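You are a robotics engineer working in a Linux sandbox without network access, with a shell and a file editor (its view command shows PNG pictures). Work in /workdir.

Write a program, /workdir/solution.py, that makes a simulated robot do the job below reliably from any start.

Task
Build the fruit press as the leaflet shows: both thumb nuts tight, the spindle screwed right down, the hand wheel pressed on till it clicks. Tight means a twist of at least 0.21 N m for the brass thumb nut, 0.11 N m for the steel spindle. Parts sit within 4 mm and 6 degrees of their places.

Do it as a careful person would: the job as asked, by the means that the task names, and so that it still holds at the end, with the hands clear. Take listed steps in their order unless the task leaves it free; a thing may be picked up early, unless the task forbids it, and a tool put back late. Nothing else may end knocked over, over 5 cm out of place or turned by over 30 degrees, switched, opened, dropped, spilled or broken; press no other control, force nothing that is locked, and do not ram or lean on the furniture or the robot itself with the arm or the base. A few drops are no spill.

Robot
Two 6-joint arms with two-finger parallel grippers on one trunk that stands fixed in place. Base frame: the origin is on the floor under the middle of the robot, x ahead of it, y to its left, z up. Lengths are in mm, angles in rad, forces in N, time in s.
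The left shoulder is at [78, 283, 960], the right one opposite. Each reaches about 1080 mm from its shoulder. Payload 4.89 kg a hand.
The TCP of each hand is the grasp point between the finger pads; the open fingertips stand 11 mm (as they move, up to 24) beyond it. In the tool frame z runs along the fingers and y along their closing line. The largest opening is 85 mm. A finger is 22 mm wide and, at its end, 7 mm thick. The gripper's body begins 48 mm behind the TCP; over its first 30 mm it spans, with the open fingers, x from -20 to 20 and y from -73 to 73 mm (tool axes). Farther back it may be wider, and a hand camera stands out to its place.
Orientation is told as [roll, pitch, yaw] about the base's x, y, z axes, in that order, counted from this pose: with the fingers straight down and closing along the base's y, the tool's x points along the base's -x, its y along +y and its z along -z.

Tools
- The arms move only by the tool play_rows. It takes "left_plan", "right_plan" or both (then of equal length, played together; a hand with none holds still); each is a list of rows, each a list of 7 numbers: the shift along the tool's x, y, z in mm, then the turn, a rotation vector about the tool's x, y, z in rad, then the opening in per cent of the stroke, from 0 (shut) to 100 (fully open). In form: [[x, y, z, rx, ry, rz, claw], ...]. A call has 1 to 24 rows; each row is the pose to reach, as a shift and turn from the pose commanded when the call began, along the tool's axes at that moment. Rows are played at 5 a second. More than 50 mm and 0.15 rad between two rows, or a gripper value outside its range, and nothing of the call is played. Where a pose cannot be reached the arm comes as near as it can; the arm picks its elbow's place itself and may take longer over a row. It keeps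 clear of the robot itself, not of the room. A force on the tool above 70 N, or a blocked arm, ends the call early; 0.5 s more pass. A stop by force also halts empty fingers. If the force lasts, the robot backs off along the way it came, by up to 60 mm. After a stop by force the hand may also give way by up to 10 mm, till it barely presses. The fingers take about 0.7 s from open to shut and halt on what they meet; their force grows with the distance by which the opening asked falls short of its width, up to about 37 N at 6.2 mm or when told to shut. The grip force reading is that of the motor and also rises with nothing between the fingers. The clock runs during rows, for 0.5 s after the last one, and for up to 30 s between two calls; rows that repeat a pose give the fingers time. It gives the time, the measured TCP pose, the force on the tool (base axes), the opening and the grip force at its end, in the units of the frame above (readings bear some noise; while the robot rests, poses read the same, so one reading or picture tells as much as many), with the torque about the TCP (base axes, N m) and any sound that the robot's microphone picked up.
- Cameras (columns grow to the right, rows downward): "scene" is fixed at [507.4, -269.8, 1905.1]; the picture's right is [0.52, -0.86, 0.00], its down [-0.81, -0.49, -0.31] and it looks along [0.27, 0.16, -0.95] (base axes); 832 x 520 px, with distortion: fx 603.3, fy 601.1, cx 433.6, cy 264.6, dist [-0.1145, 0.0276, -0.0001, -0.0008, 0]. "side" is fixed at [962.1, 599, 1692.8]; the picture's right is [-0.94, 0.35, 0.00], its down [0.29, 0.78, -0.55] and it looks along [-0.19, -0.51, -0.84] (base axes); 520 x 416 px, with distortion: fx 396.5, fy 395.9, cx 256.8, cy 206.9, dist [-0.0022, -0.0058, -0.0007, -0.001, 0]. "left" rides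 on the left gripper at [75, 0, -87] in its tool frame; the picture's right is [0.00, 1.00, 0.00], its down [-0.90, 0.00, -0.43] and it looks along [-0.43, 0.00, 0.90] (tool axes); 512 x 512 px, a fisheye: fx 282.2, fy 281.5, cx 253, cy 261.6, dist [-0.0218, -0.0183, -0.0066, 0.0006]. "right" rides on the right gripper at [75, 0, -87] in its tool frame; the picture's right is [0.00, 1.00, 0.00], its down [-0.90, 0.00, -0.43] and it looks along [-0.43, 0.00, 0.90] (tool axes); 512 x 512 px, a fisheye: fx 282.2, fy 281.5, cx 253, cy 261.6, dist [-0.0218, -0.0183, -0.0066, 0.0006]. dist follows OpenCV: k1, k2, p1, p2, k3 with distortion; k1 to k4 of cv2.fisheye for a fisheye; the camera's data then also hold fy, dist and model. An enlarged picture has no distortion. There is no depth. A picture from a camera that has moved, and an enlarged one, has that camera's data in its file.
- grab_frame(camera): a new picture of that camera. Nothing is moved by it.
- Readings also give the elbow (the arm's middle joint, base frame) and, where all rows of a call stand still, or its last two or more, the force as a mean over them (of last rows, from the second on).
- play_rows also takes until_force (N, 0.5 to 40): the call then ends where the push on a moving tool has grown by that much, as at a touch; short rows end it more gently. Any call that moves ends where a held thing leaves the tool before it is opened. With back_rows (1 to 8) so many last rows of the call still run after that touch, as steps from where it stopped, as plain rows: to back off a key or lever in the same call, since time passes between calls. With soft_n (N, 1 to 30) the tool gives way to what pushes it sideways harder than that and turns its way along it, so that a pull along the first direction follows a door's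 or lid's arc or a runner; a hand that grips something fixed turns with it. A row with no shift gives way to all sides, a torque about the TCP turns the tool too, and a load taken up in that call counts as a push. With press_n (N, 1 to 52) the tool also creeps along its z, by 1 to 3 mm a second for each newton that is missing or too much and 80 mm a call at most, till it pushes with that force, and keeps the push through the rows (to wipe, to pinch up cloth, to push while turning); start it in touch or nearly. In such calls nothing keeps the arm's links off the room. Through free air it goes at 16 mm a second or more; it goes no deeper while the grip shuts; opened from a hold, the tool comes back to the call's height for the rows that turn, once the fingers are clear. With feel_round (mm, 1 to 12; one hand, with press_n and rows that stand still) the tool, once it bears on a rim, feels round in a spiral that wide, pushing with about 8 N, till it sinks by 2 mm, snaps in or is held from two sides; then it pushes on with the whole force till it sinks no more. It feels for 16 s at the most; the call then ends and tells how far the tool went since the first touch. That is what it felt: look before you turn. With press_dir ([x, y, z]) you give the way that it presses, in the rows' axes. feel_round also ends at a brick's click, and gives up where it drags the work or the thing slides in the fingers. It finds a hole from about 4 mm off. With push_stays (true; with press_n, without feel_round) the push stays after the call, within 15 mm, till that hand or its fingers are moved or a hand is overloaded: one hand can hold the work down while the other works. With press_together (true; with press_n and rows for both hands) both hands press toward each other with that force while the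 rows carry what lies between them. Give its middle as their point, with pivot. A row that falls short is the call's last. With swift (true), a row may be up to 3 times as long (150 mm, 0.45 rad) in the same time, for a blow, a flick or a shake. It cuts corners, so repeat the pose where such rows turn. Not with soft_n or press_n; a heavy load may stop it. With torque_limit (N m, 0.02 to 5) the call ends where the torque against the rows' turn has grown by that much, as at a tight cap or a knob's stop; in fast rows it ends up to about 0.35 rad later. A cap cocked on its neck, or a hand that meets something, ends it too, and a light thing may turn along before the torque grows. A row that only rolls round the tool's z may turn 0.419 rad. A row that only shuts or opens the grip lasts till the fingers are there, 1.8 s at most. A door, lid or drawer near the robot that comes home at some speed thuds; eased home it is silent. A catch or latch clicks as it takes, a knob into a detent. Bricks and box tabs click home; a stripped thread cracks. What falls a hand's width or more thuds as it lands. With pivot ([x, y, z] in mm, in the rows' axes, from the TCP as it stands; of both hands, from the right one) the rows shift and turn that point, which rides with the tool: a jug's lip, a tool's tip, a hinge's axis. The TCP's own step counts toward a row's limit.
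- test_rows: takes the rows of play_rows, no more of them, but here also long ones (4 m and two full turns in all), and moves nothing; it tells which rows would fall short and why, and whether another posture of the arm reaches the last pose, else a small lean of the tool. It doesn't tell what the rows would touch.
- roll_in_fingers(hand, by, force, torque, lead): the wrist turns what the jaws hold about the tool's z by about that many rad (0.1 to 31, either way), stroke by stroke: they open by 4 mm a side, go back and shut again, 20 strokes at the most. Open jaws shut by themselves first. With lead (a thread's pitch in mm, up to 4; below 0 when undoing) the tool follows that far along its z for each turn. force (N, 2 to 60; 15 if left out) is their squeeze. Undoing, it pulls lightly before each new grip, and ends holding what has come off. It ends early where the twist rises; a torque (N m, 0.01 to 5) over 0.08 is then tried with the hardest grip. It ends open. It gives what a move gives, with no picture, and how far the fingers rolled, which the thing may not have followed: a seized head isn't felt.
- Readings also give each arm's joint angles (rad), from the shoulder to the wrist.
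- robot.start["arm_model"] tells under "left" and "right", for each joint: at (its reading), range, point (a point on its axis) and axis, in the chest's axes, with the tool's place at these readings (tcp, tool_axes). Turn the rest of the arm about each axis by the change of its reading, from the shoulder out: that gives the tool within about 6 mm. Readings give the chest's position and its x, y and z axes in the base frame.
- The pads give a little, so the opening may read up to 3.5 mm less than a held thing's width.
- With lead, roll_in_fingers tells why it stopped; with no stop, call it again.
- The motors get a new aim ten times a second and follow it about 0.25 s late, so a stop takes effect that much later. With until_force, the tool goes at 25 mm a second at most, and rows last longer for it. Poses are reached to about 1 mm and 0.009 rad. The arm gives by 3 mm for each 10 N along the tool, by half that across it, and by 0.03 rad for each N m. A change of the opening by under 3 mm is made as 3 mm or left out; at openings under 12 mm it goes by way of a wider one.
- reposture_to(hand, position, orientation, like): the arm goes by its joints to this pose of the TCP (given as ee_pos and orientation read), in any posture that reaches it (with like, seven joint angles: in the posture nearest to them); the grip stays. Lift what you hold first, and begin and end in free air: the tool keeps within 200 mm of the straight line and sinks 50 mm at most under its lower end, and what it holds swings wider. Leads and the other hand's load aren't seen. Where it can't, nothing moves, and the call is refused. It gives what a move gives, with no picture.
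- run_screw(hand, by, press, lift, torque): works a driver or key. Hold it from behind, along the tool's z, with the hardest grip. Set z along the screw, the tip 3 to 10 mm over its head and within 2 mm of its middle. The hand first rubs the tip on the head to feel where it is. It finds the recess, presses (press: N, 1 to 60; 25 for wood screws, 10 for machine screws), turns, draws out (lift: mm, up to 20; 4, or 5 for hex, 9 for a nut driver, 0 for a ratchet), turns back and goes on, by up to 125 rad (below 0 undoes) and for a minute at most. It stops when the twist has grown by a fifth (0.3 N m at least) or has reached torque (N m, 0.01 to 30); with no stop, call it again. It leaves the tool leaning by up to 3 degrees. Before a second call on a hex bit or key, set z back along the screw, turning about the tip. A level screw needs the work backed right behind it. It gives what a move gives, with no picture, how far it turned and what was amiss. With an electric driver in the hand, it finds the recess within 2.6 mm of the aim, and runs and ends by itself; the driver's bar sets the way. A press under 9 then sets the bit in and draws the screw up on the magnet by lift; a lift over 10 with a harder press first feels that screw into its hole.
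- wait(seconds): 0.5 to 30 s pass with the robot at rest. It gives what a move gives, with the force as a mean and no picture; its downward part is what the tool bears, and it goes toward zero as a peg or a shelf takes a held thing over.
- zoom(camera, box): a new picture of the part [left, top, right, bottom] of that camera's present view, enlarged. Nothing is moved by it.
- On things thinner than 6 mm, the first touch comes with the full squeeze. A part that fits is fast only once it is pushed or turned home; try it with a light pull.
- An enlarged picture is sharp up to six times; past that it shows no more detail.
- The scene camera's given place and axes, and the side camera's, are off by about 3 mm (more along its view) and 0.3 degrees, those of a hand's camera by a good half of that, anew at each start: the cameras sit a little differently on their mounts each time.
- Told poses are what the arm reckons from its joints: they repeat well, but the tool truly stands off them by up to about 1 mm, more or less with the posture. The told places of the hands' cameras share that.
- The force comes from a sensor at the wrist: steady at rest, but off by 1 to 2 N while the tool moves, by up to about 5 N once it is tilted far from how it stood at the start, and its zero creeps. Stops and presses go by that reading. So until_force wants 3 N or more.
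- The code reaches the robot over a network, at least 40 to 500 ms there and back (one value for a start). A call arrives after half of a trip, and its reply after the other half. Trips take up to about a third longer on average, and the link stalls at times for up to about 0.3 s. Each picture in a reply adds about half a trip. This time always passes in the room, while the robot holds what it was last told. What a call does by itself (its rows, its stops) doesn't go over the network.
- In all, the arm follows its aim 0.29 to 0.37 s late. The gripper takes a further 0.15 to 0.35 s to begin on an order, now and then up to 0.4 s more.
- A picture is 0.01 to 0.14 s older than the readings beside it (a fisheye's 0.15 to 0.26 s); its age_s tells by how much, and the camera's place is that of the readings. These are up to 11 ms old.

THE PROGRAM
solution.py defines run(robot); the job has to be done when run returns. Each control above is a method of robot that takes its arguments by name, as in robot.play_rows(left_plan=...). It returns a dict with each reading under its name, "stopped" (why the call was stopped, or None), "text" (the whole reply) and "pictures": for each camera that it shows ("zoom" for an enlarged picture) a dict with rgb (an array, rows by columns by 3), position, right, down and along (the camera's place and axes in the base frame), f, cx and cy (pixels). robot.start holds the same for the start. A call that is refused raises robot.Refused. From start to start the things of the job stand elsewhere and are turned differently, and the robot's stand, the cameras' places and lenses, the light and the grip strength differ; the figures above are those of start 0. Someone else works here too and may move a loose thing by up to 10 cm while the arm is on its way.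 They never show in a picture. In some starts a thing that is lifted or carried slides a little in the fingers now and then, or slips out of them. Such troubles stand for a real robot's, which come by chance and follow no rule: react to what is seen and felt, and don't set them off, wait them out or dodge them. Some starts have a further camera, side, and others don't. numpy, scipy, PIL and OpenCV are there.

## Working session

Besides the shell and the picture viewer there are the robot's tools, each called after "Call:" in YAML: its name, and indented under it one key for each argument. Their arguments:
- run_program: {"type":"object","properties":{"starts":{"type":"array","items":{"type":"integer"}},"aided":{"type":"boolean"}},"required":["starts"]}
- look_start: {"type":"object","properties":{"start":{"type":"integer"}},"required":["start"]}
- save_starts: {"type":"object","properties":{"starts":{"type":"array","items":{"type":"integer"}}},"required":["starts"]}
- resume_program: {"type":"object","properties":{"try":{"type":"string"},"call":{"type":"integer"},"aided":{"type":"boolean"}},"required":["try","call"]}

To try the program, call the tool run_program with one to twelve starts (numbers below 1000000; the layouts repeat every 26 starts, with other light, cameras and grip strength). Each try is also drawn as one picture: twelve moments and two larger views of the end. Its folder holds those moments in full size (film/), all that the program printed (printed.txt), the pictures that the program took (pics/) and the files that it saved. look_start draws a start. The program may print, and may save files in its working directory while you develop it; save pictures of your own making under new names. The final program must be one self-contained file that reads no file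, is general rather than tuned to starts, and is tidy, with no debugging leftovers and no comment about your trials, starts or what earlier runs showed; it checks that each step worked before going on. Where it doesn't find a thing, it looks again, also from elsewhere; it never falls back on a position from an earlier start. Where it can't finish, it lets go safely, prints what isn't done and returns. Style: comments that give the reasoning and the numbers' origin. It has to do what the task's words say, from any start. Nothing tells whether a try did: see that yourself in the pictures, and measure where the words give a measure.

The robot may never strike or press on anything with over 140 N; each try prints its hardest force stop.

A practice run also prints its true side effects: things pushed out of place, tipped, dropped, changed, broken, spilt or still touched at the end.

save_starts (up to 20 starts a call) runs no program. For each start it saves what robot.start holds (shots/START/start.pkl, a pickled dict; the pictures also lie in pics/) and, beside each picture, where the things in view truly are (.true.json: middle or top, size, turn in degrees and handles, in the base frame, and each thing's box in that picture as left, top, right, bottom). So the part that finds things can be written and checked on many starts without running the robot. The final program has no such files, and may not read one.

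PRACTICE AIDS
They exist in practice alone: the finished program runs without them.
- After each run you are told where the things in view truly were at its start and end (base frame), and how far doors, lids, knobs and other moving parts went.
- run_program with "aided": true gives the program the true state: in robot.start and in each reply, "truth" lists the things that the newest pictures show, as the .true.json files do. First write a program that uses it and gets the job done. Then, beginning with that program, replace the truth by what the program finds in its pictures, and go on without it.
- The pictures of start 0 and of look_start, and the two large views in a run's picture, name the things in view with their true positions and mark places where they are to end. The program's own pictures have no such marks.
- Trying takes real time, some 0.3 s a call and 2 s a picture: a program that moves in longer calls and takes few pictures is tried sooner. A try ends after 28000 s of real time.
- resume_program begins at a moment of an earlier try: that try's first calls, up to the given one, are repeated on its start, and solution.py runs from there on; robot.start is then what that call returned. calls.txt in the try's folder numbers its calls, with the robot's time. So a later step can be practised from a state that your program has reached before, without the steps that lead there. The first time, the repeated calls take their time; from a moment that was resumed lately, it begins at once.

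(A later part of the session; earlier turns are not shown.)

```bash
cd /workdir; cat src/10_base.py src/20_shapes.py
```

```text
"""Builds the fruit press of the leaflet with two arms.

The scene camera gives a plan of the table. Every grasp and every joint is then
measured from close by with the hand's own camera, by fitting the part's edges, and
is checked afterwards by touch and by another picture. Lengths are in mm, angles in
rad, forces in N. A pose is a 4 x 4 matrix; a part's frame has its origin under its
middle and z up. The parts' sizes were measured in the hand cameras' pictures.
"""
import collections
import copy
import dataclasses
import functools
import itertools
import types

import cv2
import numpy as np
from scipy.spatial import KDTree
from scipy.spatial.transform import Rotation

TABLE_Z = 740.0
X, Y, Z = np.eye(3)


class Trouble(Exception):
    """A step did not work; the message says what was seen or felt."""


# ---------------------------------------------------------------- poses

def pose(place=(0, 0, 0), turn=(0, 0, 0)):
    """The pose at a place, turned by a rotation vector."""
    T = np.eye(4)
    T[:3, :3] = cv2.Rodrigues(np.array(turn, float))[0]
    T[:3, 3] = place
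    return T


def upright(x, y, z, yaw=0.0):
    return pose((x, y, z), yaw * Z)


def inverse(T):
    return np.linalg.inv(T)


def carry(T, points):
    return np.asarray(points, float) @ T[:3, :3].T + T[:3, 3]


def shifted(T, by):
    """T moved along the base's axes."""
    return pose(by) @ T


def turn_of(T):
    return Rotation.from_matrix(T[:3, :3]).as_rotvec()


def yaw_of(T):
    return np.arctan2(T[1, 0] - T[0, 1], T[0, 0] + T[1, 1])


def tilt_of(T):
    return np.arccos(np.clip(T[2, 2], -1, 1))


def wrap(angle, period=2 * np.pi):
    return (angle + period / 2) % period - period / 2


def length(v):
    return np.linalg.norm(v, axis=-1)


def unit(v):
    return v / np.maximum(length(v), 1e-9)[..., None]


def apart(A, B):
    """The level distance between two poses."""
    return length(A[:2, 3] - B[:2, 3])


def heading(angle):
    return np.array([np.cos(angle), np.sin(angle), 0.0])


# ---------------------------------------------------------------- shapes

def rectangle(half_x, half_y):
    return np.array([[half_x, -half_y], [half_x, half_y], [-half_x, half_y], [-half_x, -half_y]])


def polygon(radius, sides):
    """A regular polygon with its corners on that radius and a side facing +x."""
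    angles = (np.arange(sides) - 0.5) * 2 * np.pi / sides
    return radius * np.c_[np.cos(angles), np.sin(angles)]


def octagon(to_flat):
    return polygon(to_flat / np.cos(np.pi / 8), 8)


class Shape:
    """A thing's edges, to find it in pictures, and its convex solids, to keep clear of it.

    An edge sample holds a point, its tangent, the normals of the two faces that meet
    there, and whether it shows as a crease when both faces are in view. Otherwise it
    counts only where it is the outline.
    """

    def __init__(self, period=0.0, samples=4, slop=0.35):
        self.period = period            # it looks the same after this turn; 0: it is round
        self.samples = samples          # the fewest on a straight edge
        self.slop = slop                # how far from their places its edges may show, as the light falls
        self.edges = np.zeros((0, 13))
        self.rods = []                  # cylinders: their outline depends on the viewpoint
        self.planes = np.zeros((0, 4))
        self.starts = []                # each solid's first plane
        self.corners = []               # each solid's corners
        self.skin = np.zeros((0, 3))    # points all over the solids

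    def sweep(self, outline, profile, at=np.eye(4), creases=(), step=4.0):
        """Edges of a profile of (outward, z) swept round a polygon, or round the z axis.

        The profile runs anticlockwise round the material; creases are its indices.
        """
        profile = np.array(profile, float)
        along = unit(np.diff(profile, axis=0))
        faces = np.c_[along[:, 1], -along[:, 0]]
        for i, (out, z) in enumerate(profile[1:-1], 1):
            if outline is None:
                angles = np.linspace(0, 2 * np.pi, max(14, int(2 * np.pi * out / step)), endpoint=False)
                normal = np.array([heading(a) for a in angles])
                points = normal * out + z * Z
                if abs(along[i, 0]) < 1e-6 and profile[i + 1, 1] - z > 6:
                    self.rods.append((carry(at, [z * Z, profile[i + 1, 1] * Z]), out))
            else:
                corners = np.c_[outline, np.zeros(len(outline))]
                sides = np.cross(unit(np.roll(corners, -1, 0) - corners), Z)
                before = np.roll(sides, 1, 0)
                corners = corners + out * (sides + before) / (1 + (sides * before).sum(1))[:, None] + z * Z
                runs = [self._run(a, b, step) for a, b in zip(corners, np.roll(corners, -1, 0))]
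                points = np.vstack(runs)
                normal = np.repeat(sides, [len(run) for run in runs], 0)
                rise = profile[i + 1, 1] - z
                if abs(along[i, 0]) < 1e-6 and rise > 10:
                    for corner, a, b in zip(corners, sides, before):
                        self._add(at, self._run(corner, corner + rise * Z, step), Z, a, b, False)
            a, b = (normal * face[0] + Z * face[1] for face in faces[i - 1:i + 1])
            self._add(at, points, np.cross(Z, normal), a, b, i in creases)
        return self

    def line(self, start, end, step=4.0):
        """An edge that shows from anywhere above."""
        start, end = np.array(start, float), np.array(end, float)
        self._add(np.eye(4), self._run(start, end, step), unit(end - start), Z, Z, True)
        return self

    def _run(self, a, b, step):
        count = max(self.samples, int(length(b - a) / step))
        return a + (b - a) * ((np.arange(count) + 1) / (count + 1))[:, None]

    def _add(self, at, points, tangent, a, b, crease):
        ways = [np.broadcast_to(v, points.shape) @ at[:3, :3].T for v in (tangent, a, b)]
        self.edges = np.vstack([self.edges, np.c_[(carry(at, points), *ways, np.full(len(points), crease))]])

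    def solid(self, outline, low, high, at=np.eye(4), step=5.0):
        """An upright prism on a convex polygon."""
        corners = np.c_[outline, np.zeros(len(outline))]
        ahead = np.roll(corners, -1, 0)
        normals = np.vstack([np.cross(unit(ahead - corners), Z), Z, -Z]) @ at[:3, :3].T
        anchors = carry(at, np.vstack([corners, high * Z, low * Z]))
        self.starts.append(len(self.planes))
        self.corners.append(carry(at, np.vstack([corners + low * Z, corners + high * Z])))
        self.planes = np.vstack([self.planes, np.c_[normals, -(normals * anchors).sum(1)]])
        rim = np.vstack([np.linspace(a, b, int(length(b - a) / step) + 1, endpoint=False)
                         for a, b in zip(corners, ahead)])
        middle = corners.mean(0)
        depth = int(length(rim - middle).min() / step) + 1
        skin = [rim + z * Z for z in np.linspace(low, high, int((high - low) / step) + 2)]
        skin += [(middle + (rim - middle) * k / depth + z * Z)[::max(1, depth // max(k, 1))]
                 for k in range(depth) for z in (low, high)]
        self.skin = np.vstack([self.skin, carry(at, np.vstack(skin))])
        self.bounds = self.skin.min(0), self.skin.max(0)
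        self.hull = np.array(list(itertools.product(*zip(*self.bounds))))
        return self

    def box(self, xs, ys, zs, step=5.0):
        outline = rectangle(abs(xs[1] - xs[0]) / 2, abs(ys[1] - ys[0]) / 2) + [np.mean(xs), np.mean(ys)]
        return self.solid(outline, min(zs), max(zs), step=step)

    def wall(self, inner, outer, low, high, sides):
        """A ring of prisms, with these distances from the axis to its flats."""
        half = np.tan(np.pi / sides)
        piece = np.array([[inner, -inner * half], [outer, -outer * half], [outer, outer * half], [inner, inner * half]])
        for k in range(sides):
            self.solid(piece, low, high, upright(0, 0, 0, 2 * np.pi * k / sides), step=8.0)
        return self

    def distance(self, points, limit):
        """How near the points (in the shape's frame) come to the solids, up to limit."""
        points = points[((points > self.bounds[0] - limit) & (points < self.bounds[1] + limit)).all(1)]
        if not len(points):
            return limit
        heights = self.planes[:, :3] @ points.T + self.planes[:, 3:]
        return min(limit, np.maximum.reduceat(heights, self.starts).min())

    def hides(self, points, eye, skin):
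        """Which points the solids, grown by skin, hide from the eye (all in the shape's frame)."""
        if not self.starts:
            return np.zeros(len(points), bool)
        height = self.planes[:, :3] @ points.T + self.planes[:, 3:] - skin
        slope = self.planes[:, :3] @ (eye - points).T
        crossing = -height / np.where(np.abs(slope) < 1e-9, 1e-9, slope)
        enters = np.maximum.reduceat(np.where(slope <= -1e-9, crossing, 0), self.starts)
        leaves = np.minimum.reduceat(np.where(slope > -1e-9, crossing, 1), self.starts)
        return (np.maximum(enters, 0) < np.minimum(leaves, 0.9)).any(0)     # short of the camera's own housing

    def outline(self, eye):
        """Points and tangents of the edges that face the eye (in the shape's frame)."""
        points, tangents, a, b = (self.edges[:, k:k + 3] for k in (0, 3, 6, 9))
        sight = unit(eye - points)
        front_a, front_b = (a * sight).sum(1) > 0, (b * sight).sum(1) > 0
        shown = (front_a != front_b) | (front_a & front_b & (self.edges[:, 12] > 0))
        points, tangents = [points[shown]], [tangents[shown]]
        for ends, radius in self.rods:
            axis = unit(ends[1] - ends[0])
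            across = np.cross(axis, eye - ends[0])
            if length(across) > 2.5 * radius:
                near = radius / length(across)
                for side in (1, -1):
                    out = side * np.sqrt(1 - near ** 2) * unit(across) + near * np.cross(unit(across), axis)
                    points.append(self._run(*ends, 1.2 + length(ends[1] - ends[0]) / 60) + radius * out)
                    tangents.append(np.tile(axis, (len(points[-1]), 1)))
        return np.vstack(points), np.vstack(tangents)


def slab(height, bevel=0.4, low=0.0, out=0.0):
    """The profile of a flat part with a bevelled top edge; its top's edge is index 3."""
    return [(out - 1, low), (out, low), (out, height - bevel), (out - bevel, height), (out - bevel - 1, height)]


def hole(radius, top):
    """The profile of a hole's mouth; its edge is index 1."""
    return [(radius + 1, top), (radius, top), (radius, top - 1)]


# Heights are counted from each part's own foot.
POST_X, SHOULDER, STUD_TOP = 85.0, 165.0, 199.0
FLOOR, BOSS = 36.0, 42.0                # the pan's floor and the octagon on it
RING_H, SLOT_R, SLOT_FLOOR = 16.0, 50.0, 3.0
STAVE_H, HOOP_H, HOOP_ROOF = 95.0, 14.0, 3.0
PLATE_H, BAR_H, BUSH_H, NUT_H = 104.0, 18.0, 21.0, 14.0
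COLLAR_LOW, COLLAR_TOP, SPINDLE_H, COLLAR_R = 38.0, 54.0, 66.0, 12.9
WHEEL_H, BLOCK_H, BLOCK_HOLE = 22.0, 33.0, pose(6 * Z)
RACK_H, RACK_SLOTS = 20.0, [pose((0, y, 8)) for y in (-63, -21, 21, 63)]
TABLE_HALF = np.array([350.0, 600.0])


def pan_shape():
    """The posts stand on the x axis and the spout points along -y."""
    pan = Shape(2 * np.pi)
    pan.sweep(None, [(100, 30), (102.3, 31), (104.1, 47.6), (103.2, 48.8), (101, 48.8)], step=6)
    pan.edges = pan.edges[(np.abs(pan.edges[:, 0]) > 20) | (pan.edges[:, 1] > 0)]
    pan.sweep(octagon(40), [(0, FLOOR), (0, BOSS), (-1, BOSS)], creases=[1])
    for side in (1, -1):
        at = pose(side * POST_X * X)
        pan.sweep(None, [(6, 90), (7.5, 90), (7.5, SHOULDER), (6, SHOULDER)], at, creases=[2])
        pan.sweep(None, [(3, SHOULDER), (3.8, SHOULDER), (3.8, 196.5), (3, STUD_TOP), (2, STUD_TOP)], at, creases=[3])
        pan.solid(polygon(7.5, 12), FLOOR, SHOULDER, at).solid(polygon(3.8, 8), SHOULDER, STUD_TOP - 0.5, at)
        pan.line((side * 14, -106, 47), (side * 14, -126, 47))
    pan.edges = pan.edges[np.abs(pan.edges[:, 2] - 90) > 0.1]
    pan.line((-11, -126, FLOOR), (11, -126, FLOOR))
    pan.solid(polygon(102, 24), 30, FLOOR, step=12).solid(octagon(40), FLOOR, BOSS, step=12)
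    pan.solid(polygon(94, 16), 0, 30, step=12)      # round all the feet
    return pan.wall(100.3, 103, FLOOR, 48.5, 24).box((-14, 14), (-126, -102), (33, 47))


def ring_shape():
    ring = Shape(np.pi / 4)
    ring.sweep(octagon(50), [(0, 0), (9, 0), (9, RING_H), (-9, RING_H), (-9, 0), (0, 0)], creases=[2, 3])
    for k in range(8):
        ring.sweep(rectangle(5.45, 16.5), hole(0, RING_H), upright(0, 0, 0, k * np.pi / 4) @ pose(SLOT_R * X),
                   creases=[1], step=7)
    return ring.wall(41, 59, 0, RING_H, 8)


def stave_shape():
    """Seen edge-on, only its short edges tell where it is along its width, so they get many samples."""
    stave = Shape(np.pi, samples=14)
    profile = [(-3, 0), (-1.5, 0), (0, 1.5), (0, STAVE_H - 1.5), (-1.5, STAVE_H), (-3, STAVE_H)]
    stave.sweep(rectangle(15, 4), profile, creases=[3, 4], step=2.5)
    return stave.solid(rectangle(15, 4), 1.5, STAVE_H - 1.5).solid(rectangle(13.5, 2.5), 0, STAVE_H)


def hoop_shape():
    """Its outer wall mirrors the table and hardly shows; of its 1.2 mm bevels either edge may."""
    hoop = Shape(slop=0.9).sweep(None, [(59.5, 13), (59.5, HOOP_H), (43, HOOP_H), (43, 13)], creases=[1, 2])
    return hoop.sweep(None, [(42.3, 1), (42.3, 0), (44, 0)]).wall(42.6, 59.8, 0, HOOP_H - 0.5, 24)


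def plate_shape():
    plate = Shape().sweep(None, [(39, 0), (39.9, 0), (39.9, 13), (39, 13)], creases=[2])
    plate.sweep(None, [(18, 16), (18, 16.8), (9, 20)], creases=[1])
    plate.sweep(None, [(10, 19), (9, 20), (9, PLATE_H - 1.5), (8, PLATE_H), (6, PLATE_H)], creases=[3])
    return plate.solid(polygon(40, 20), 0, 13, step=8).solid(polygon(9, 12), 13, PLATE_H - 0.5)


def bar_shape():
    bar = Shape(np.pi).sweep(rectangle(100, 14), slab(BAR_H), creases=[3])
    for side in (1, -1):
        bar.sweep(None, hole(4.8, BAR_H), pose(side * POST_X * X), creases=[1])
    bar.sweep(None, [(12, BAR_H), (12, BUSH_H), (7.3, BUSH_H), (6.3, BUSH_H - 1)], creases=[1, 2], step=2.5)
    return bar.solid(rectangle(100, 14), 0, BAR_H).solid(polygon(12, 12), BAR_H, BUSH_H)


def nut_shape():
    profile = [(7, 0), (8, 0), (8, 4.5), (14, 4.5), (14.65, 5.2), (14.65, 13.3), (14.1, NUT_H), (4.3, NUT_H), (4.3, 13)]
    nut = Shape().sweep(None, profile, creases=[6, 7], step=2)
    return nut.solid(polygon(14.5, 16), 5, NUT_H - 0.3).solid(polygon(8, 12), 0, 5)


def spindle_shape():
    """A plain tip, the thread, the collar, and the pin for the wheel."""
    spindle = Shape(slop=0.6).sweep(None, [(3, 0), (4.2, 0), (4.2, 1)], step=1.5)
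    profile = [(6, COLLAR_LOW), (COLLAR_R, COLLAR_LOW), (COLLAR_R, COLLAR_TOP), (6, COLLAR_TOP)]
    spindle.sweep(None, profile, creases=[2], step=1.5)
    spindle.sweep(None, [(6, 65), (5, SPINDLE_H), (4, SPINDLE_H)], creases=[1], step=1.5)
    for radius, low, high in ((4.5, 1, 8), (5.7, 8, COLLAR_LOW), (6, COLLAR_TOP, SPINDLE_H - 1)):
        spindle.rods.append((np.array([low * Z, high * Z]), radius))
        spindle.solid(polygon(radius, 12), low, high)
    return spindle.solid(polygon(COLLAR_R, 16), COLLAR_LOW, COLLAR_TOP)


def wheel_shape():
    tube = [(37.2 + 4.7 * np.cos(a), 4.5 + 4.6 * np.sin(a)) for a in np.arange(-5, 14) * np.pi / 8]
    wheel = Shape(slop=0.6).sweep(None, tube)
    wheel.sweep(None, [(13, 9), (12.6, 10), (12.6, 20.2), (11.6, 21.8), (8, WHEEL_H + 0.5), (0, 23)], step=2.5)
    return wheel.wall(34.5, 39.8, 1.2, 7.8, 16).solid(polygon(12.4, 12), 0, 21).solid(polygon(34, 12), 4, 4.5, step=10)


def block_shape():
    block = Shape(np.pi / 2).sweep(rectangle(25, 25), slab(BLOCK_H), creases=[3])
    block.sweep(rectangle(7, 7), hole(0, BLOCK_H), creases=[1])
    return block.wall(7, 25, 0, BLOCK_H, 4)


def rack_shape(slots=()):
    rack = Shape(np.pi).sweep(rectangle(28.3, 85.6), slab(RACK_H), creases=[3])
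    for slot in slots:
        rack.sweep(rectangle(15, 4), slab(STAVE_H, 1.5), slot, creases=[3]).solid(rectangle(15, 4), 0, STAVE_H - 1, slot)
    return rack.solid(rectangle(28.3, 85.6), 0, RACK_H, step=8)


def leaflet_shape():
    """The room taken by the leaflet's stand, with 12 mm to spare; the origin is its lower edge's middle."""
    return Shape().solid(np.array([[-14, 0], [220, 0], [138, 280]]), -222, 222, pose(turn=X * np.pi / 2), step=40)


def print_shape():
    """The leaflet's edges and the lines between its 4 x 3 panels. It faces -x and leans back by 28 degrees."""
    sheet, up = Shape(2 * np.pi), unit(np.array([142.0, 0, 264]))
    for height in (0, 88, 177, 266, 300):
        sheet.line(height * up - 205 * Y, height * up + 205 * Y, step=10)
    for y in (-209, -101, 0, 101, 209):
        sheet.line(y * Y, y * Y + 266 * up, step=8)
    return sheet


def table_shape():
    """Only its four edges."""
    table = Shape(np.pi)
    corners = np.c_[rectangle(*TABLE_HALF), np.zeros(4)]
    for k, (start, end) in enumerate(zip(corners, np.roll(corners, -1, 0))):
        table.corners.append(np.array([start, end, start * 1.02 - 30 * Z, end * 1.02 - 30 * Z]))
        if k:                           # the far edge meets the wall and hardly shows
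            table.line(start, end, step=10)
    return table


SHAPES = {"pan": pan_shape(), "ring": ring_shape(), "stave": stave_shape(), "hoop": hoop_shape(),
          "plate": plate_shape(), "bar": bar_shape(), "nut": nut_shape(), "spindle": spindle_shape(),
          "wheel": wheel_shape(), "block": block_shape(), "rack": rack_shape(), "leaflet": leaflet_shape(),
          "full rack": rack_shape(RACK_SLOTS), "print": print_shape(), "table": table_shape()}


# ---------------------------------------------------------------- the gripper, in tool axes

FULL_GAP = 85.3
CAMERA = pose((75, 0, -87))
CAMERA[:3, :3] = np.array([[0, 1, 0], [-0.9026, 0, -0.4305], [-0.4305, 0, 0.9026]]).T


def fingertip(gap):
    """How far the tips stand beyond the TCP: they swing on 57.5 mm links, from 11 mm when open."""
    return np.sqrt(57.5 ** 2 - (gap / 2 - 5.5) ** 2) - 32.9


GRIPPERS = {}


def gripper_shape(gap):
    """The hand with its camera at this opening; its edges are those of the pads."""
    gap = min(round(gap), FULL_GAP) if gap < FULL_GAP - 0.5 else FULL_GAP
    if gap not in GRIPPERS:
        g, t = gap / 2, fingertip(gap)
        hand = Shape()
        for s in (1, -1):
            hand.box((-11, 11), (s * g, s * (g + 7)), (t - 37.5, t), step=4)
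            hand.box((-7.5, 7.5), (s * (g + 7), s * (g + 13.5)), (t - 40, t - 6))
            hand.box((-16, 16), (s * (g + 1), s * (g + 14)), (t - 56, t - 39), step=6)
            elbow = np.array([s * (57 + 0.22 * g), -65 - 0.45 * g])
            links = ((s * (g + 14), t - 46), (s * (g + 27), t - 50), 13.5), \
                    ((s * (g + 27), t - 50), elbow, 13.5), ((s * (g + 7), t - 52), (s * 13, -80), 19.5)
            for start, end, half in links:
                start, end = np.array(start), np.array(end)
                way = unit(end - start)
                axes = np.array([way, [-way[1], way[0]]])
                outline = rectangle(length(end - start) / 2 + 3, 7) @ axes + (start + end) / 2
                hand.solid(outline, -half, half, pose(turn=np.ones(3) * 2 * np.pi / 27 ** 0.5), step=6)
        hand.box((-15, 15), (-24, 24), (-80, -48), step=7).box((-20, 20), (-44, 44), (-95, -62), step=7)
        hand.solid(polygon(39, 16), -200, -95, step=9).box((-56, -31), (-18, 18), (-120, -80), step=7)
        hand.solid(rectangle(16, 15), -27, -1, CAMERA, step=7).box((35, 70), (-8, 8), (-124, -100), step=8)
        GRIPPERS[gap] = hand
    return GRIPPERS[gap]


def pads_shape():
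    """The open pads' edges that the hand's camera sees: a gauge for how it sits on its mount."""
    pads, g, t = Shape(), FULL_GAP / 2, fingertip(FULL_GAP)
    for s in (1, -1):
        for start, end in (((-11, g, t - 36), (-11, g, t - 5)), ((-6, g, t), (6, g, t)),
                           ((11, g + 1.25, t - 37), (11, g + 1.25, t - 5)),
                           ((11, g + 6.6, t - 37), (11, g + 6.6, t - 5)),
                           ((11, g + 1.3, t - 37.2), (11, g + 6.6, t - 37.2)),
                           ((9.8, g, t - 1.2), (9.8, g + 6.6, t - 1.2))):
            pads.line(np.array(start) * [1, s, 1], np.array(end) * [1, s, 1], step=1.2)
    pads.edges[:, 6:12] = np.tile(-Z, 2)
    return pads
```

```bash
cd /workdir; cat src/30_vision.py src/40_arm.py
```

```text
# ---------------------------------------------------------------- pictures

def sample(image, pixels):
    """Bilinear values at pixels (... x 2); zero outside the image."""
    flat = np.clip(pixels, -1e4, 1e4).reshape(-1, 2).astype(np.float32)
    padded = np.resize(flat, (-(-len(flat) // 512), 512, 2))
    values = cv2.remap(image, padded, None, cv2.INTER_LINEAR)
    return values.reshape(-1, *image.shape[2:])[:len(flat)].reshape(*pixels.shape[:-1], *image.shape[2:])


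def edge_field(image, blur, faint=1.2):
    """Per pixel (cos, sin) of twice the edge's direction, fading out under a slope of faint.

    All clear edges count alike, so that neither the light nor the colours matter.
    """
    dx, dy = (cv2.Sobel(image, cv2.CV_32F, k, 1 - k, scale=1 / 8) for k in (1, 0))
    xx, yy, xy = ((a * b).mean(2) for a, b in ((dx, dx), (dy, dy), (dx, dy)))
    power = xx + yy
    local = cv2.GaussianBlur(power, (0, 0), 2.5)    # dividing by it thins wide, soft edges
    field = np.dstack([xx - yy, 2 * xy]) / (0.6 * power + 0.4 * local + faint ** 2)[..., None]
    return cv2.GaussianBlur(field, (0, 0), blur)


def doubled(tangents):
    """What edge_field gives on edges that run along these 2-D tangents."""
    t = unit(tangents)
    return np.stack([t[..., 1] ** 2 - t[..., 0] ** 2, -2 * t[..., 0] * t[..., 1]], -1)


def camera_pose(picture):
    T = pose(picture["position"])
    T[:3, :3] = Rotation.from_matrix(np.array([picture[k] for k in ("right", "down", "along")]).T).as_matrix()
    return T


def in_sight(shape, T, eye, others):
    """The edge points and tangents of a shape at T that neither it nor the others hide from the eye."""
    points, tangents = shape.outline(carry(inverse(T), eye))
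    points, tangents = carry(T, points), tangents @ T[:3, :3].T
    for other, at, skin in [(shape, T, -0.45)] + [(*other, 0.8) for other in others]:
        shown = ~other.hides(carry(inverse(at), points), carry(inverse(at), eye), skin)
        points, tangents = points[shown], tangents[shown]
    return points, tangents


class View:
    """An undistorted picture with its camera; a hand's view also knows the tool's pose."""

    def __init__(self, rgb, camera, f, centre, known=None):
        self.rgb, self.f, self.centre = rgb, f, np.array(centre, float)
        self.camera, self.tool, self.blockers = camera, None, []
        self.known = np.ones(rgb.shape[:2], np.float32) if known is None else known
        # The root evens out the grain and the contrast between dark and bright places.
        self.image = cv2.GaussianBlur(16 * np.sqrt(rgb.astype(np.float32)), (0, 0), 0.8)
        self.fields = {}

    @property
    def eye(self):
        return self.camera[:3, 3]

    def project(self, points):
        local = (points - self.eye) @ self.camera[:3, :3]
        return local[..., :2] / np.maximum(local[..., 2:], 1e-3) * self.f + self.centre

    def inside(self, pixels):
        return sample(self.known, pixels) > 0.99

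    def pixel_size(self, point):
        return (point - self.eye) @ self.camera[:3, 2] / self.f

    def field(self, shrink):
        if shrink not in self.fields:
            small = cv2.resize(self.image, None, fx=1 / shrink, fy=1 / shrink, interpolation=cv2.INTER_AREA)
            self.fields[shrink] = edge_field(small, 0.8)
        return self.fields[shrink]

    def visible(self, shape, T, others=()):
        """The edge points and tangents of a shape at T that show in the picture."""
        points, tangents = in_sight(shape, T, self.eye, [*others, *self.blockers])
        inside = self.inside(self.project(points))
        return points[inside], tangents[inside]

    def without(self, others):
        """The same view with these shapes blanked out, so that they are not taken for something else."""
        view = copy.copy(self)
        view.known = self.known.copy()
        for shape, T in others:
            for corners in shape.corners:
                points = carry(T, corners)
                if ((points - self.eye) @ self.camera[:3, 2]).min() > 20:
                    hull = cv2.convexHull(np.int32(self.project(points)))
                    cv2.fillConvexPoly(view.known, hull, 0)
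                    cv2.polylines(view.known, [hull], True, 0, int(4 / self.pixel_size(points[0])) + 1)
        return view

    def plan(self, low, size, cell, z):
        """The picture laid flat on the plane at height z, with where it is known; rows run along y."""
        xs, ys = (low[k] + cell * np.arange(size[k]) for k in (0, 1))
        points = np.stack([*np.meshgrid(xs, ys), np.full(size[::-1], z)], -1)
        coarse = cell / self.pixel_size(points[size[1] // 2, size[0] // 2])
        image = cv2.GaussianBlur(self.image, (0, 0), coarse / 2.5) if coarse > 2 else self.image
        pixels = self.project(points)
        return sample(image, pixels), cv2.erode(np.uint8(self.inside(pixels)), np.ones((5, 5)))


def stitch(pictures):
    """One view from enlarged pictures of one camera; they share its axes, but not their exposure."""
    f = np.median([p["f"] for p in pictures])
    boxes = np.array([(np.array([[0, 0], p["rgb"].shape[1::-1]]) - [p["cx"], p["cy"]]) * f / p["f"] for p in pictures])
    centre = -boxes[:, 0].min(0)
    size = tuple(int(n) for n in boxes[:, 1].max(0) + centre)
    total, weight = np.zeros((*size[::-1], 3), np.float32), np.zeros(size[::-1], np.float32)
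    for p in pictures:
        scale = f / p["f"]
        warp = np.c_[scale * np.eye(2), centre - scale * np.array([p["cx"], p["cy"]])]
        ramps = [np.clip(np.minimum(np.arange(n), np.arange(n)[::-1]) - 2, 0, 40) for n in p["rgb"].shape[:2]]
        share = cv2.warpAffine(np.outer(*ramps).astype(np.float32), warp, size)
        tile = cv2.warpAffine(p["rgb"].astype(np.float32), warp, size)
        shared = (share > 0) & (weight > 0)
        if shared.sum() > 500:
            tile *= np.median(total[shared] / weight[shared, None] / np.maximum(tile[shared], 1), 0)
        total += tile * share[..., None]
        weight += share
    known = cv2.erode(np.float32(weight > 0), np.ones((7, 7)))
    return View(total / np.maximum(weight, 1e-6)[..., None], camera_pose(pictures[0]), f, centre, known)


# ---------------------------------------------------------------- finding shapes in pictures

def spot(view, shape, rest, low, high, yaws=None, cell=2.0, count=6):
    """Likely poses, best first, of a shape that lies as in rest anywhere between low and high.

    Its edges are matched, height by height, with the picture laid flat at that height.
    """
    middle = np.r_[(np.array(low) + high) / 2, TABLE_Z]
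    eye = carry(inverse(rest), Z * (view.eye[2] - TABLE_Z))
    points, tangents = shape.outline(eye)
    keep = ~shape.hides(points, eye, -0.45)
    points, tangents = carry(rest, points[keep]), tangents[keep] @ rest[:3, :3].T
    # Heights are lumped as far as the slant of the view allows: one cell of parallax.
    slant = (length(middle[:2] - view.eye[:2]) + length(np.subtract(high, low)) / 3) / (view.eye[2] - TABLE_Z)
    layers = np.round(points[:, 2] * slant / (2 * cell))
    half = int(length(points[:, :2]).max() / cell) + 2
    origin = np.array(low) - half * cell
    size = [cv2.getOptimalDFTSize(int((high[k] - low[k]) / cell) + 2 * half + 1) for k in (0, 1)]
    spectra = {}
    for layer in np.unique(layers):
        flat, known = view.plan(origin, size, cell, TABLE_Z + points[layers == layer, 2].mean())
        spectra[layer] = cv2.dft(edge_field(flat, 0.7, 2.5) * known[..., None])
    if yaws is None:
        period = shape.period if rest[2, 2] > 0.9 else 2 * np.pi
        yaws = np.linspace(0, period, int(period * half / 2.5) + 1, endpoint=False)
    span = tuple(slice(half, half + int((high[k] - low[k]) / cell) + 1) for k in (1, 0))
    best = best_yaw = None
    for yaw in yaws:
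        turn = upright(0, 0, 0, yaw)
        cells = np.round(carry(turn, points)[:, :2] / cell).astype(int)
        ways = doubled(carry(turn, tangents)[:, :2])
        total = 0
        for layer, spectrum in spectra.items():
            kernel, own = np.zeros_like(spectrum), layers == layer
            np.add.at(kernel, (cells[own, 1], cells[own, 0]), ways[own])
            total = total + cv2.mulSpectrums(spectrum, cv2.dft(kernel), 0, conjB=True)
        score = cv2.idft(total, flags=cv2.DFT_SCALE)[span][..., 0] / len(points)
        if best is None:
            best, best_yaw = score.copy(), np.full(score.shape, yaw)
        best_yaw[score > best] = yaw
        best = np.maximum(best, score)
    rows, columns = np.nonzero(best >= cv2.dilate(best, np.ones((7, 7))))
    order = np.argsort(-best[rows, columns])[:count]
    return [upright(low[0] + cell * c, low[1] + cell * r, TABLE_Z, best_yaw[r, c]) @ rest
            for r, c in zip(rows[order], columns[order])]


def flows(view, points, frame):
    """Pixels that the points move per mm along, and per rad about, the frame's axes: n x 2 x 6."""
    axes, arms = frame[:3, :3].T, points - frame[:3, 3]
    moves = [np.broadcast_to(axis, points.shape) for axis in axes] + [np.cross(axis, arms) for axis in axes]
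    pixels = view.project(points)
    return np.stack([(view.project(points + 1e-4 * move) - pixels) / 1e-4 for move in moves], -1)


def nudged(T, frame, change):
    return frame @ pose(change[:3], change[3:]) @ inverse(frame) @ T


def settle(view, shape, T, frame, spans, others, shrink=16):
    """The best match on a grid of shifts and turns of the frame, within spans; coarse at first, then finer."""
    points, tangents = view.visible(shape, T, others)
    if len(points) < 12:
        return T
    thin = slice(None, None, len(points) // 250 + 1)
    points, tangents = points[thin], tangents[thin]
    ways = doubled(view.project(points + 0.1 * tangents) - view.project(points))
    reach = np.sqrt((flows(view, points, frame) ** 2).sum(1).mean(0)) * spans      # in pixels
    while shrink > 1 and np.prod(2 * np.floor(reach / (0.75 * shrink)) + 1) < 8000:
        shrink //= 2
    steps = np.floor(reach / (1.5 * shrink)).astype(int)
    grids = [np.arange(-n, n + 1) / max(n, 1) * span for n, span in zip(steps, spans)]
    shifts = np.array(list(itertools.product(*grids[:3]))) @ frame[:3, :3].T
    found = []
    for turn in itertools.product(*grids[3:]):
        turned = carry(nudged(np.eye(4), frame, np.r_[0, 0, 0, turn]), points)
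        pixels = (view.project(turned + shifts[:, None]) + 0.5) / shrink - 0.5
        scores = (sample(view.field(shrink), pixels) * ways).sum(2).mean(1)
        found.append((scores.max(), np.r_[shifts[scores.argmax()] @ frame[:3, :3], turn]))
    T = nudged(T, frame, max(found, key=lambda pair: pair[0])[1])
    return T if shrink == 1 else settle(view, shape, T, frame, spans / np.maximum(steps, 1), others, shrink // 2)


def nearest_edges(view, points, tangents, reach):
    """Each point's normal in the picture, how far along it an edge lies, and how clear that is (0 to 1)."""
    pixels = view.project(points)
    along = unit(view.project(points + 0.1 * tangents) - pixels)
    normals = along[:, ::-1] * [1, -1]
    offsets = np.arange(-reach - 1, reach + 1.01, 0.5)
    line = sum(sample(view.image, (pixels + k * along)[:, None] + offsets[:, None] * normals[:, None])
               for k in (-2, 0, 2)) / 3
    slope, offsets = length(line[:, 2:] - line[:, :-2]), offsets[1:-1]
    peak = (slope[:, 1:-1] >= slope[:, 2:]) & (slope[:, 1:-1] >= slope[:, :-2])
    k = np.argmax(peak * slope[:, 1:-1] * np.exp(-0.5 * (offsets[1:-1] / reach) ** 2), 1)
    n = np.arange(len(k))
    a, b, c = slope[n, k], slope[n, k + 1], slope[n, k + 2]
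    offset = offsets[k + 1] + 0.25 * np.clip((a - c) / np.minimum(a - 2 * b + c, -1e-6), -2, 2)
    return normals, offset, peak[n, k] * b ** 2 / (b ** 2 + 16)


def fit(view, shape, T, spans, frame=None, others=()):
    """The pose near T that fits the picture best, and the share of its edges that were found.

    spans are how far it may be off: three shifts and three turns of the frame (its own if none).
    """
    spans = np.array(spans, float)
    frame = T if frame is None else frame
    start = T
    T = settle(view, shape, T, frame, spans, others)
    for reach in (5, 3, 2):
        points, tangents = view.visible(shape, T, others)
        if len(points) < 12:
            return start, 0.0
        normals, offset, clear = nearest_edges(view, points, tangents, reach)
        slopes = np.einsum("ni,nik->nk", normals, flows(view, points, frame)) * spans
        moved = inverse(frame) @ T @ inverse(start) @ frame
        so_far = np.r_[moved[:3, 3], turn_of(moved)] / np.maximum(spans, 1e-9) * (spans > 0)
        change = np.zeros(6)
        for _ in range(6):
            # Neighbouring samples err together, so all of them count as 40, good to a pixel each.
            weight = clear / (1 + ((offset - slopes @ change) / (0.35 * reach)) ** 2) * min(1, 40 / len(points))
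            change = np.linalg.solve(slopes.T * weight @ slopes + 4 * np.eye(6), slopes.T * weight @ offset - 4 * so_far)
        T = nudged(T, frame, change * spans)
    points, tangents = view.visible(shape, T, others)
    if len(points) < 12:
        return start, 0.0
    tolerance = max(1.2, shape.slop / view.pixel_size(T[:3, 3]))
    _, offset, clear = nearest_edges(view, points, tangents, max(5, int(2 * tolerance)))
    return T, float(np.mean(clear / (1 + (offset / tolerance) ** 4)))



def refit(view, shape, T, snug, loose, frame, others):
    """As fit, within the snug spans; a pose within the loose ones is believed only if it fits clearly better."""
    near = fit(view, shape, T, snug, frame, others)
    far = fit(view, shape, near[0], loose, frame, others)[0]
    far = fit(view, shape, far, snug, frame, others)
    return far if far[1] > near[1] + 0.05 else near

# ---------------------------------------------------------------- the arms

# Link lengths, from the joints' axes in robot.start["arm_model"].
UPPER_ARM, FOREARM, WRIST_SIDE, WRIST_LINK, TOOL_LENGTH = 425.0, 392.0, 127.0, 100.0, 242.0
ROLL_LIMIT = 2.95       # the last joint ends at 3.05
ROW_MM, ROW_RAD, MAX_ROWS = 40.0, 0.13, 20      # under play_rows' limits, and under half a turn a call


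def tool_axes(facing, lean=0.0):
    """The tool turned so that its camera looks toward facing, the fingers leaning that way by lean."""
    return pose(turn=facing * Z) @ pose(turn=-lean * Y) @ pose(turn=np.pi * Y)


class Arm:
    """One arm: what it reaches, how it moves, and its camera."""

    def __init__(self, robot, side):
        self.robot, self.side = robot, side
        self.sign = 1 if side == "left" else -1
        start = robot.start
        self.base = np.array(start["chest position"]) + start["arm_model"][side]["point"][0]
        self.lens = (start["pictures"].get(side) or robot.grab_frame(camera=side)["pictures"][side])
        self.mount = CAMERA
        self.bias, self.biases = np.zeros(3), []    # from the pose readings to the camera's steadier ones
        self.sag = 0.0                              # how much lower the tool truly is than it is told
        self.reply = start
        self.aim = self.measured                    # the commanded pose, from which rows are counted
        self.opening = self.gap
        self.adrift = False                         # a stop or a press has left the aim uncertain
        self.held, self.hold = None, None           # the thing in the fingers and its pose in tool axes
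        self.width = FULL_GAP - 10                  # of what the fingers last went for
        self.parking = pose((340, self.sign * 560, 1050)) @ tool_axes(0)    # out of the cameras' way

    # -- readings

    @property
    def measured(self):
        T = pose(self.reply[self.side + "_ee_pos"] + self.bias - self.sag * Z)
        T[:3, :3] = Rotation.from_euler("xyz", self.reply[self.side + "_orientation"]).as_matrix() * [-1, 1, -1]
        return T

    @property
    def gap(self):
        return self.reply[self.side + "_finger_gap"]

    @property
    def grips(self):
        """Whether the fingers are shut on that width; the pads give by up to 3.5 mm."""
        return self.opening == 0 and -4 < self.gap - self.width < 2.5

    @property
    def force(self):
        return np.array(self.reply[self.side + "_wrist_force"])

    @property
    def torque(self):
        return np.array(self.reply[self.side + "_ft_torque"])

    # -- kinematics, in the posture the arms start in: elbow up, wrist ahead

    def _wrist(self, place, along):
        """The wrist's middle from the base, the normal of the arm's plane, and the last link's way."""
        wrist = place - TOOL_LENGTH * along - self.base
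        swing = np.arctan2(wrist[1], wrist[0]) + self.sign * np.arcsin(min(1, WRIST_SIDE / length(wrist[:2])))
        normal = heading(swing + np.pi / 2)
        return wrist, normal, unit(np.cross(along, normal))

    def roll(self, T):
        """The last joint's angle at this tool pose."""
        link = self._wrist(T[:3, 3], T[:3, 2])[2]
        return np.arctan2(T[:3, 1] @ link, -T[:3, 0] @ link)

    def spare(self, T):
        """By how many mm the arm is short of full stretch; below 0 where it cannot take the pose."""
        wrist, normal, link = self._wrist(T[:3, 3], T[:3, 2])
        stretch = length(wrist - WRIST_LINK * link + self.sign * WRIST_SIDE * normal)
        if abs(T[:3, 2] @ normal) > 0.92 or abs(self.roll(T)) > ROLL_LIMIT or stretch < 200:
            return -100.0
        return UPPER_ARM + FOREARM - stretch

    def joints(self, T):
        """Middles of the balls, 58 mm in radius, that cover the wrist and the end of the forearm."""
        wrist, normal, link = self._wrist(T[:3, 3], T[:3, 2])
        second = wrist - WRIST_LINK * link
        first = second + self.sign * WRIST_SIDE * normal
        stretch = min(length(first), UPPER_ARM + FOREARM - 1)
        bend = np.arccos((UPPER_ARM ** 2 + stretch ** 2 - FOREARM ** 2) / (2 * UPPER_ARM * stretch))
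        elbow = carry(pose(turn=-bend * normal), UPPER_ARM * unit(first))
        chain = [wrist, second, first, first + 0.6 * (elbow - first)]
        return self.base + np.vstack([np.linspace(a, b, 4) for a, b in zip(chain, chain[1:])])

    def between(self, A, B, mm=ROW_MM, rad=ROW_RAD):
        """Poses from A (left out) to B on a straight line, the last joint never passing its stop."""
        rolls = self.roll(A), self.roll(B)
        swing = np.arccos(np.clip(A[:3, 2] @ B[:3, 2], -1, 1))
        count = int(max(length(B[:3, 3] - A[:3, 3]) / mm, swing / rad, abs(rolls[1] - rolls[0]) / rad)) + 1
        while True:
            poses = [A]
            for s in np.arange(1, count) / count:
                T = pose(A[:3, 3] + s * (B[:3, 3] - A[:3, 3]))
                along = unit(A[:3, 2] + s * (B[:3, 2] - A[:3, 2]))
                link = self._wrist(T[:3, 3], along)[2]
                x = carry(pose(turn=(rolls[0] + s * (rolls[1] - rolls[0])) * along), -link)
                T[:3, :3] = np.c_[x, np.cross(along, x), along]
                poses.append(T)
            poses.append(B)
            if count > 150 or all(length(turn_of(inverse(a) @ b)) < 1.1 * rad for a, b in zip(poses, poses[1:])):
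                return poses[1:]
            count += 1 + count // 4

    def within_reach(self, T, spare=14.0):
        """T, drawn toward the arm's base as far as it has to be."""
        for _ in range(8):
            short = spare - self.spare(T)
            if short <= 0 or short > 100 + spare - 1e-6:
                break
            T = shifted(T, unit((self.base - T[:3, 3]) * [1, 1, 0]) * (short + 1))
        return T

    def farthest(self, T, way, most):
        """T shifted along a way by as much as the arm reaches, up to most."""
        steps = (shifted(T, by * way) for by in np.linspace(most, 0, int(most / 5) + 2))
        return next((step for step in steps if self.spare(step) > 5), T)

    # -- moving

    def rows(self, poses):
        steps = [inverse(self.aim) @ T for T in poses]
        share = float(np.clip(100 * self.opening / 85, 0, 100))
        return [[*map(float, step[:3, 3]), *map(float, turn_of(step)), share] for step in steps]

    def heard(self, reply, aim=None):
        """Takes in a reply; aim is the commanded pose if the call ran through freely."""
        self.reply = reply
        if aim is None:
            self.aim, self.adrift = self.measured, True
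        else:
            self.aim = aim

    def play(self, poses, **options):
        """Plays the poses as rows; gives why it stopped, or None."""
        for first in range(0, len(poses), MAX_ROWS):
            part = poses[first:first + MAX_ROWS]
            reply = self.robot.play_rows(**{self.side + "_plan": self.rows(part)}, **options)
            yielding = "press_n" in options or "soft_n" in options
            self.heard(reply, None if reply["stopped"] or yielding else part[-1])
            if reply["stopped"]:
                return reply["stopped"]
        return None

    def move(self, *goals, mm=ROW_MM, rad=ROW_RAD, **options):
        """Goes to the goals in turn. The arm lags by two rows, so it waits that long at each."""
        poses = [self.aim]
        for goal in goals:
            poses += self.between(poses[-1], goal, mm, rad) + [goal] * 2
        return self.play(poses[1:], **options)

    def free_move(self, *goals, **options):
        """A move through free air. The pose read at its end tells where the aim truly is."""
        stopped = self.move(*goals, **options)
        if stopped:
            raise Trouble(f"the {self.side} arm was stopped on its way: {stopped}")
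        # A reading errs by 0.3 mm, so a sure aim takes over only a quarter of the difference.
        miss = inverse(self.aim) @ self.measured
        share = 1.0 if self.adrift or length(miss[:3, 3]) > 1.5 else 0.25
        self.aim, self.adrift = self.aim @ pose(share * miss[:3, 3], share * turn_of(miss)), False

    def set_gap(self, opening, rows=4):
        self.opening = opening
        return self.play([self.aim] * rows)

    # -- its camera

    def look(self, groups, margin):
        """A view made of one enlarged picture for each group of points, with a margin round them."""
        view = self._view([self._zoom(carry(inverse(self.aim @ self.mount), points), margin) for points in groups])
        self.aim, self.adrift = view.tool, False    # moves are counted from where the picture was truly taken
        return view

    def _zoom(self, local, margin):
        off_axis = np.minimum(np.arctan2(length(local[:, :2]), local[:, 2]), 0.85)
        pixels = self.lens["f"] * off_axis[:, None] * unit(local[:, :2]) + [self.lens["cx"], self.lens["cy"]]
        border = self.lens["f"] * margin / length(local)[:, None]
        low, high = (pixels - border).min(0), (pixels + border).max(0)
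        half = max(43, (high - low).max() / 2)      # past six times, a box of 86 pixels, a picture gains nothing
        box = np.clip([(low + high) / 2 - half, (low + high) / 2 + half], 0, self.lens["rgb"].shape[1::-1])
        return self.robot.zoom(camera=self.side, box=[int(edge) for edge in box.ravel()])["pictures"]["zoom"]

    def _view(self, pictures):
        first = pictures[0]
        view = stitch(pictures) if len(pictures) > 1 else \
            View(first["rgb"], camera_pose(first), first["f"], (first["cx"], first["cy"]))
        told = view.camera @ inverse(CAMERA)
        view.tool = shifted(told, -self.sag * Z)
        view.camera = view.tool @ self.mount
        view.blockers = [(gripper_shape(self.gap), view.tool)]
        miss = told[:3, 3] - self.reply[self.side + "_ee_pos"]
        if length(miss) < 2.5:
            self.biases.append(miss)
            self.bias = np.median(self.biases, 0)
        return view

    def level(self, excess):
        """Takes in that a thing of known height showed this much too high: the arm is lower than it was thought."""
        excess = np.clip(self.sag + excess, -3, 3) - self.sag
        self.sag += excess
        self.aim = shifted(self.aim, -excess * Z)

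    def calibrate(self):
        """The camera sits some 2 mm off its told place; its picture of the open pads tells how."""
        pads = pads_shape()
        local = carry(inverse(CAMERA), pads.edges[:, :3])
        view = self._view([self._zoom(local[side * local[:, 0] > 0], 7.0) for side in (1, -1)])
        view.camera, view.blockers = CAMERA, []
        T, _ = fit(view, pads, np.eye(4), [6, 6, 6, 0, 0, 0])
        T, quality = fit(view, pads, T, [1.5, 1.5, 1.5, 0.004, 0.004, 0.004])
        if quality > 0.55:
            self.mount = inverse(T) @ CAMERA
        return quality > 0.55
```

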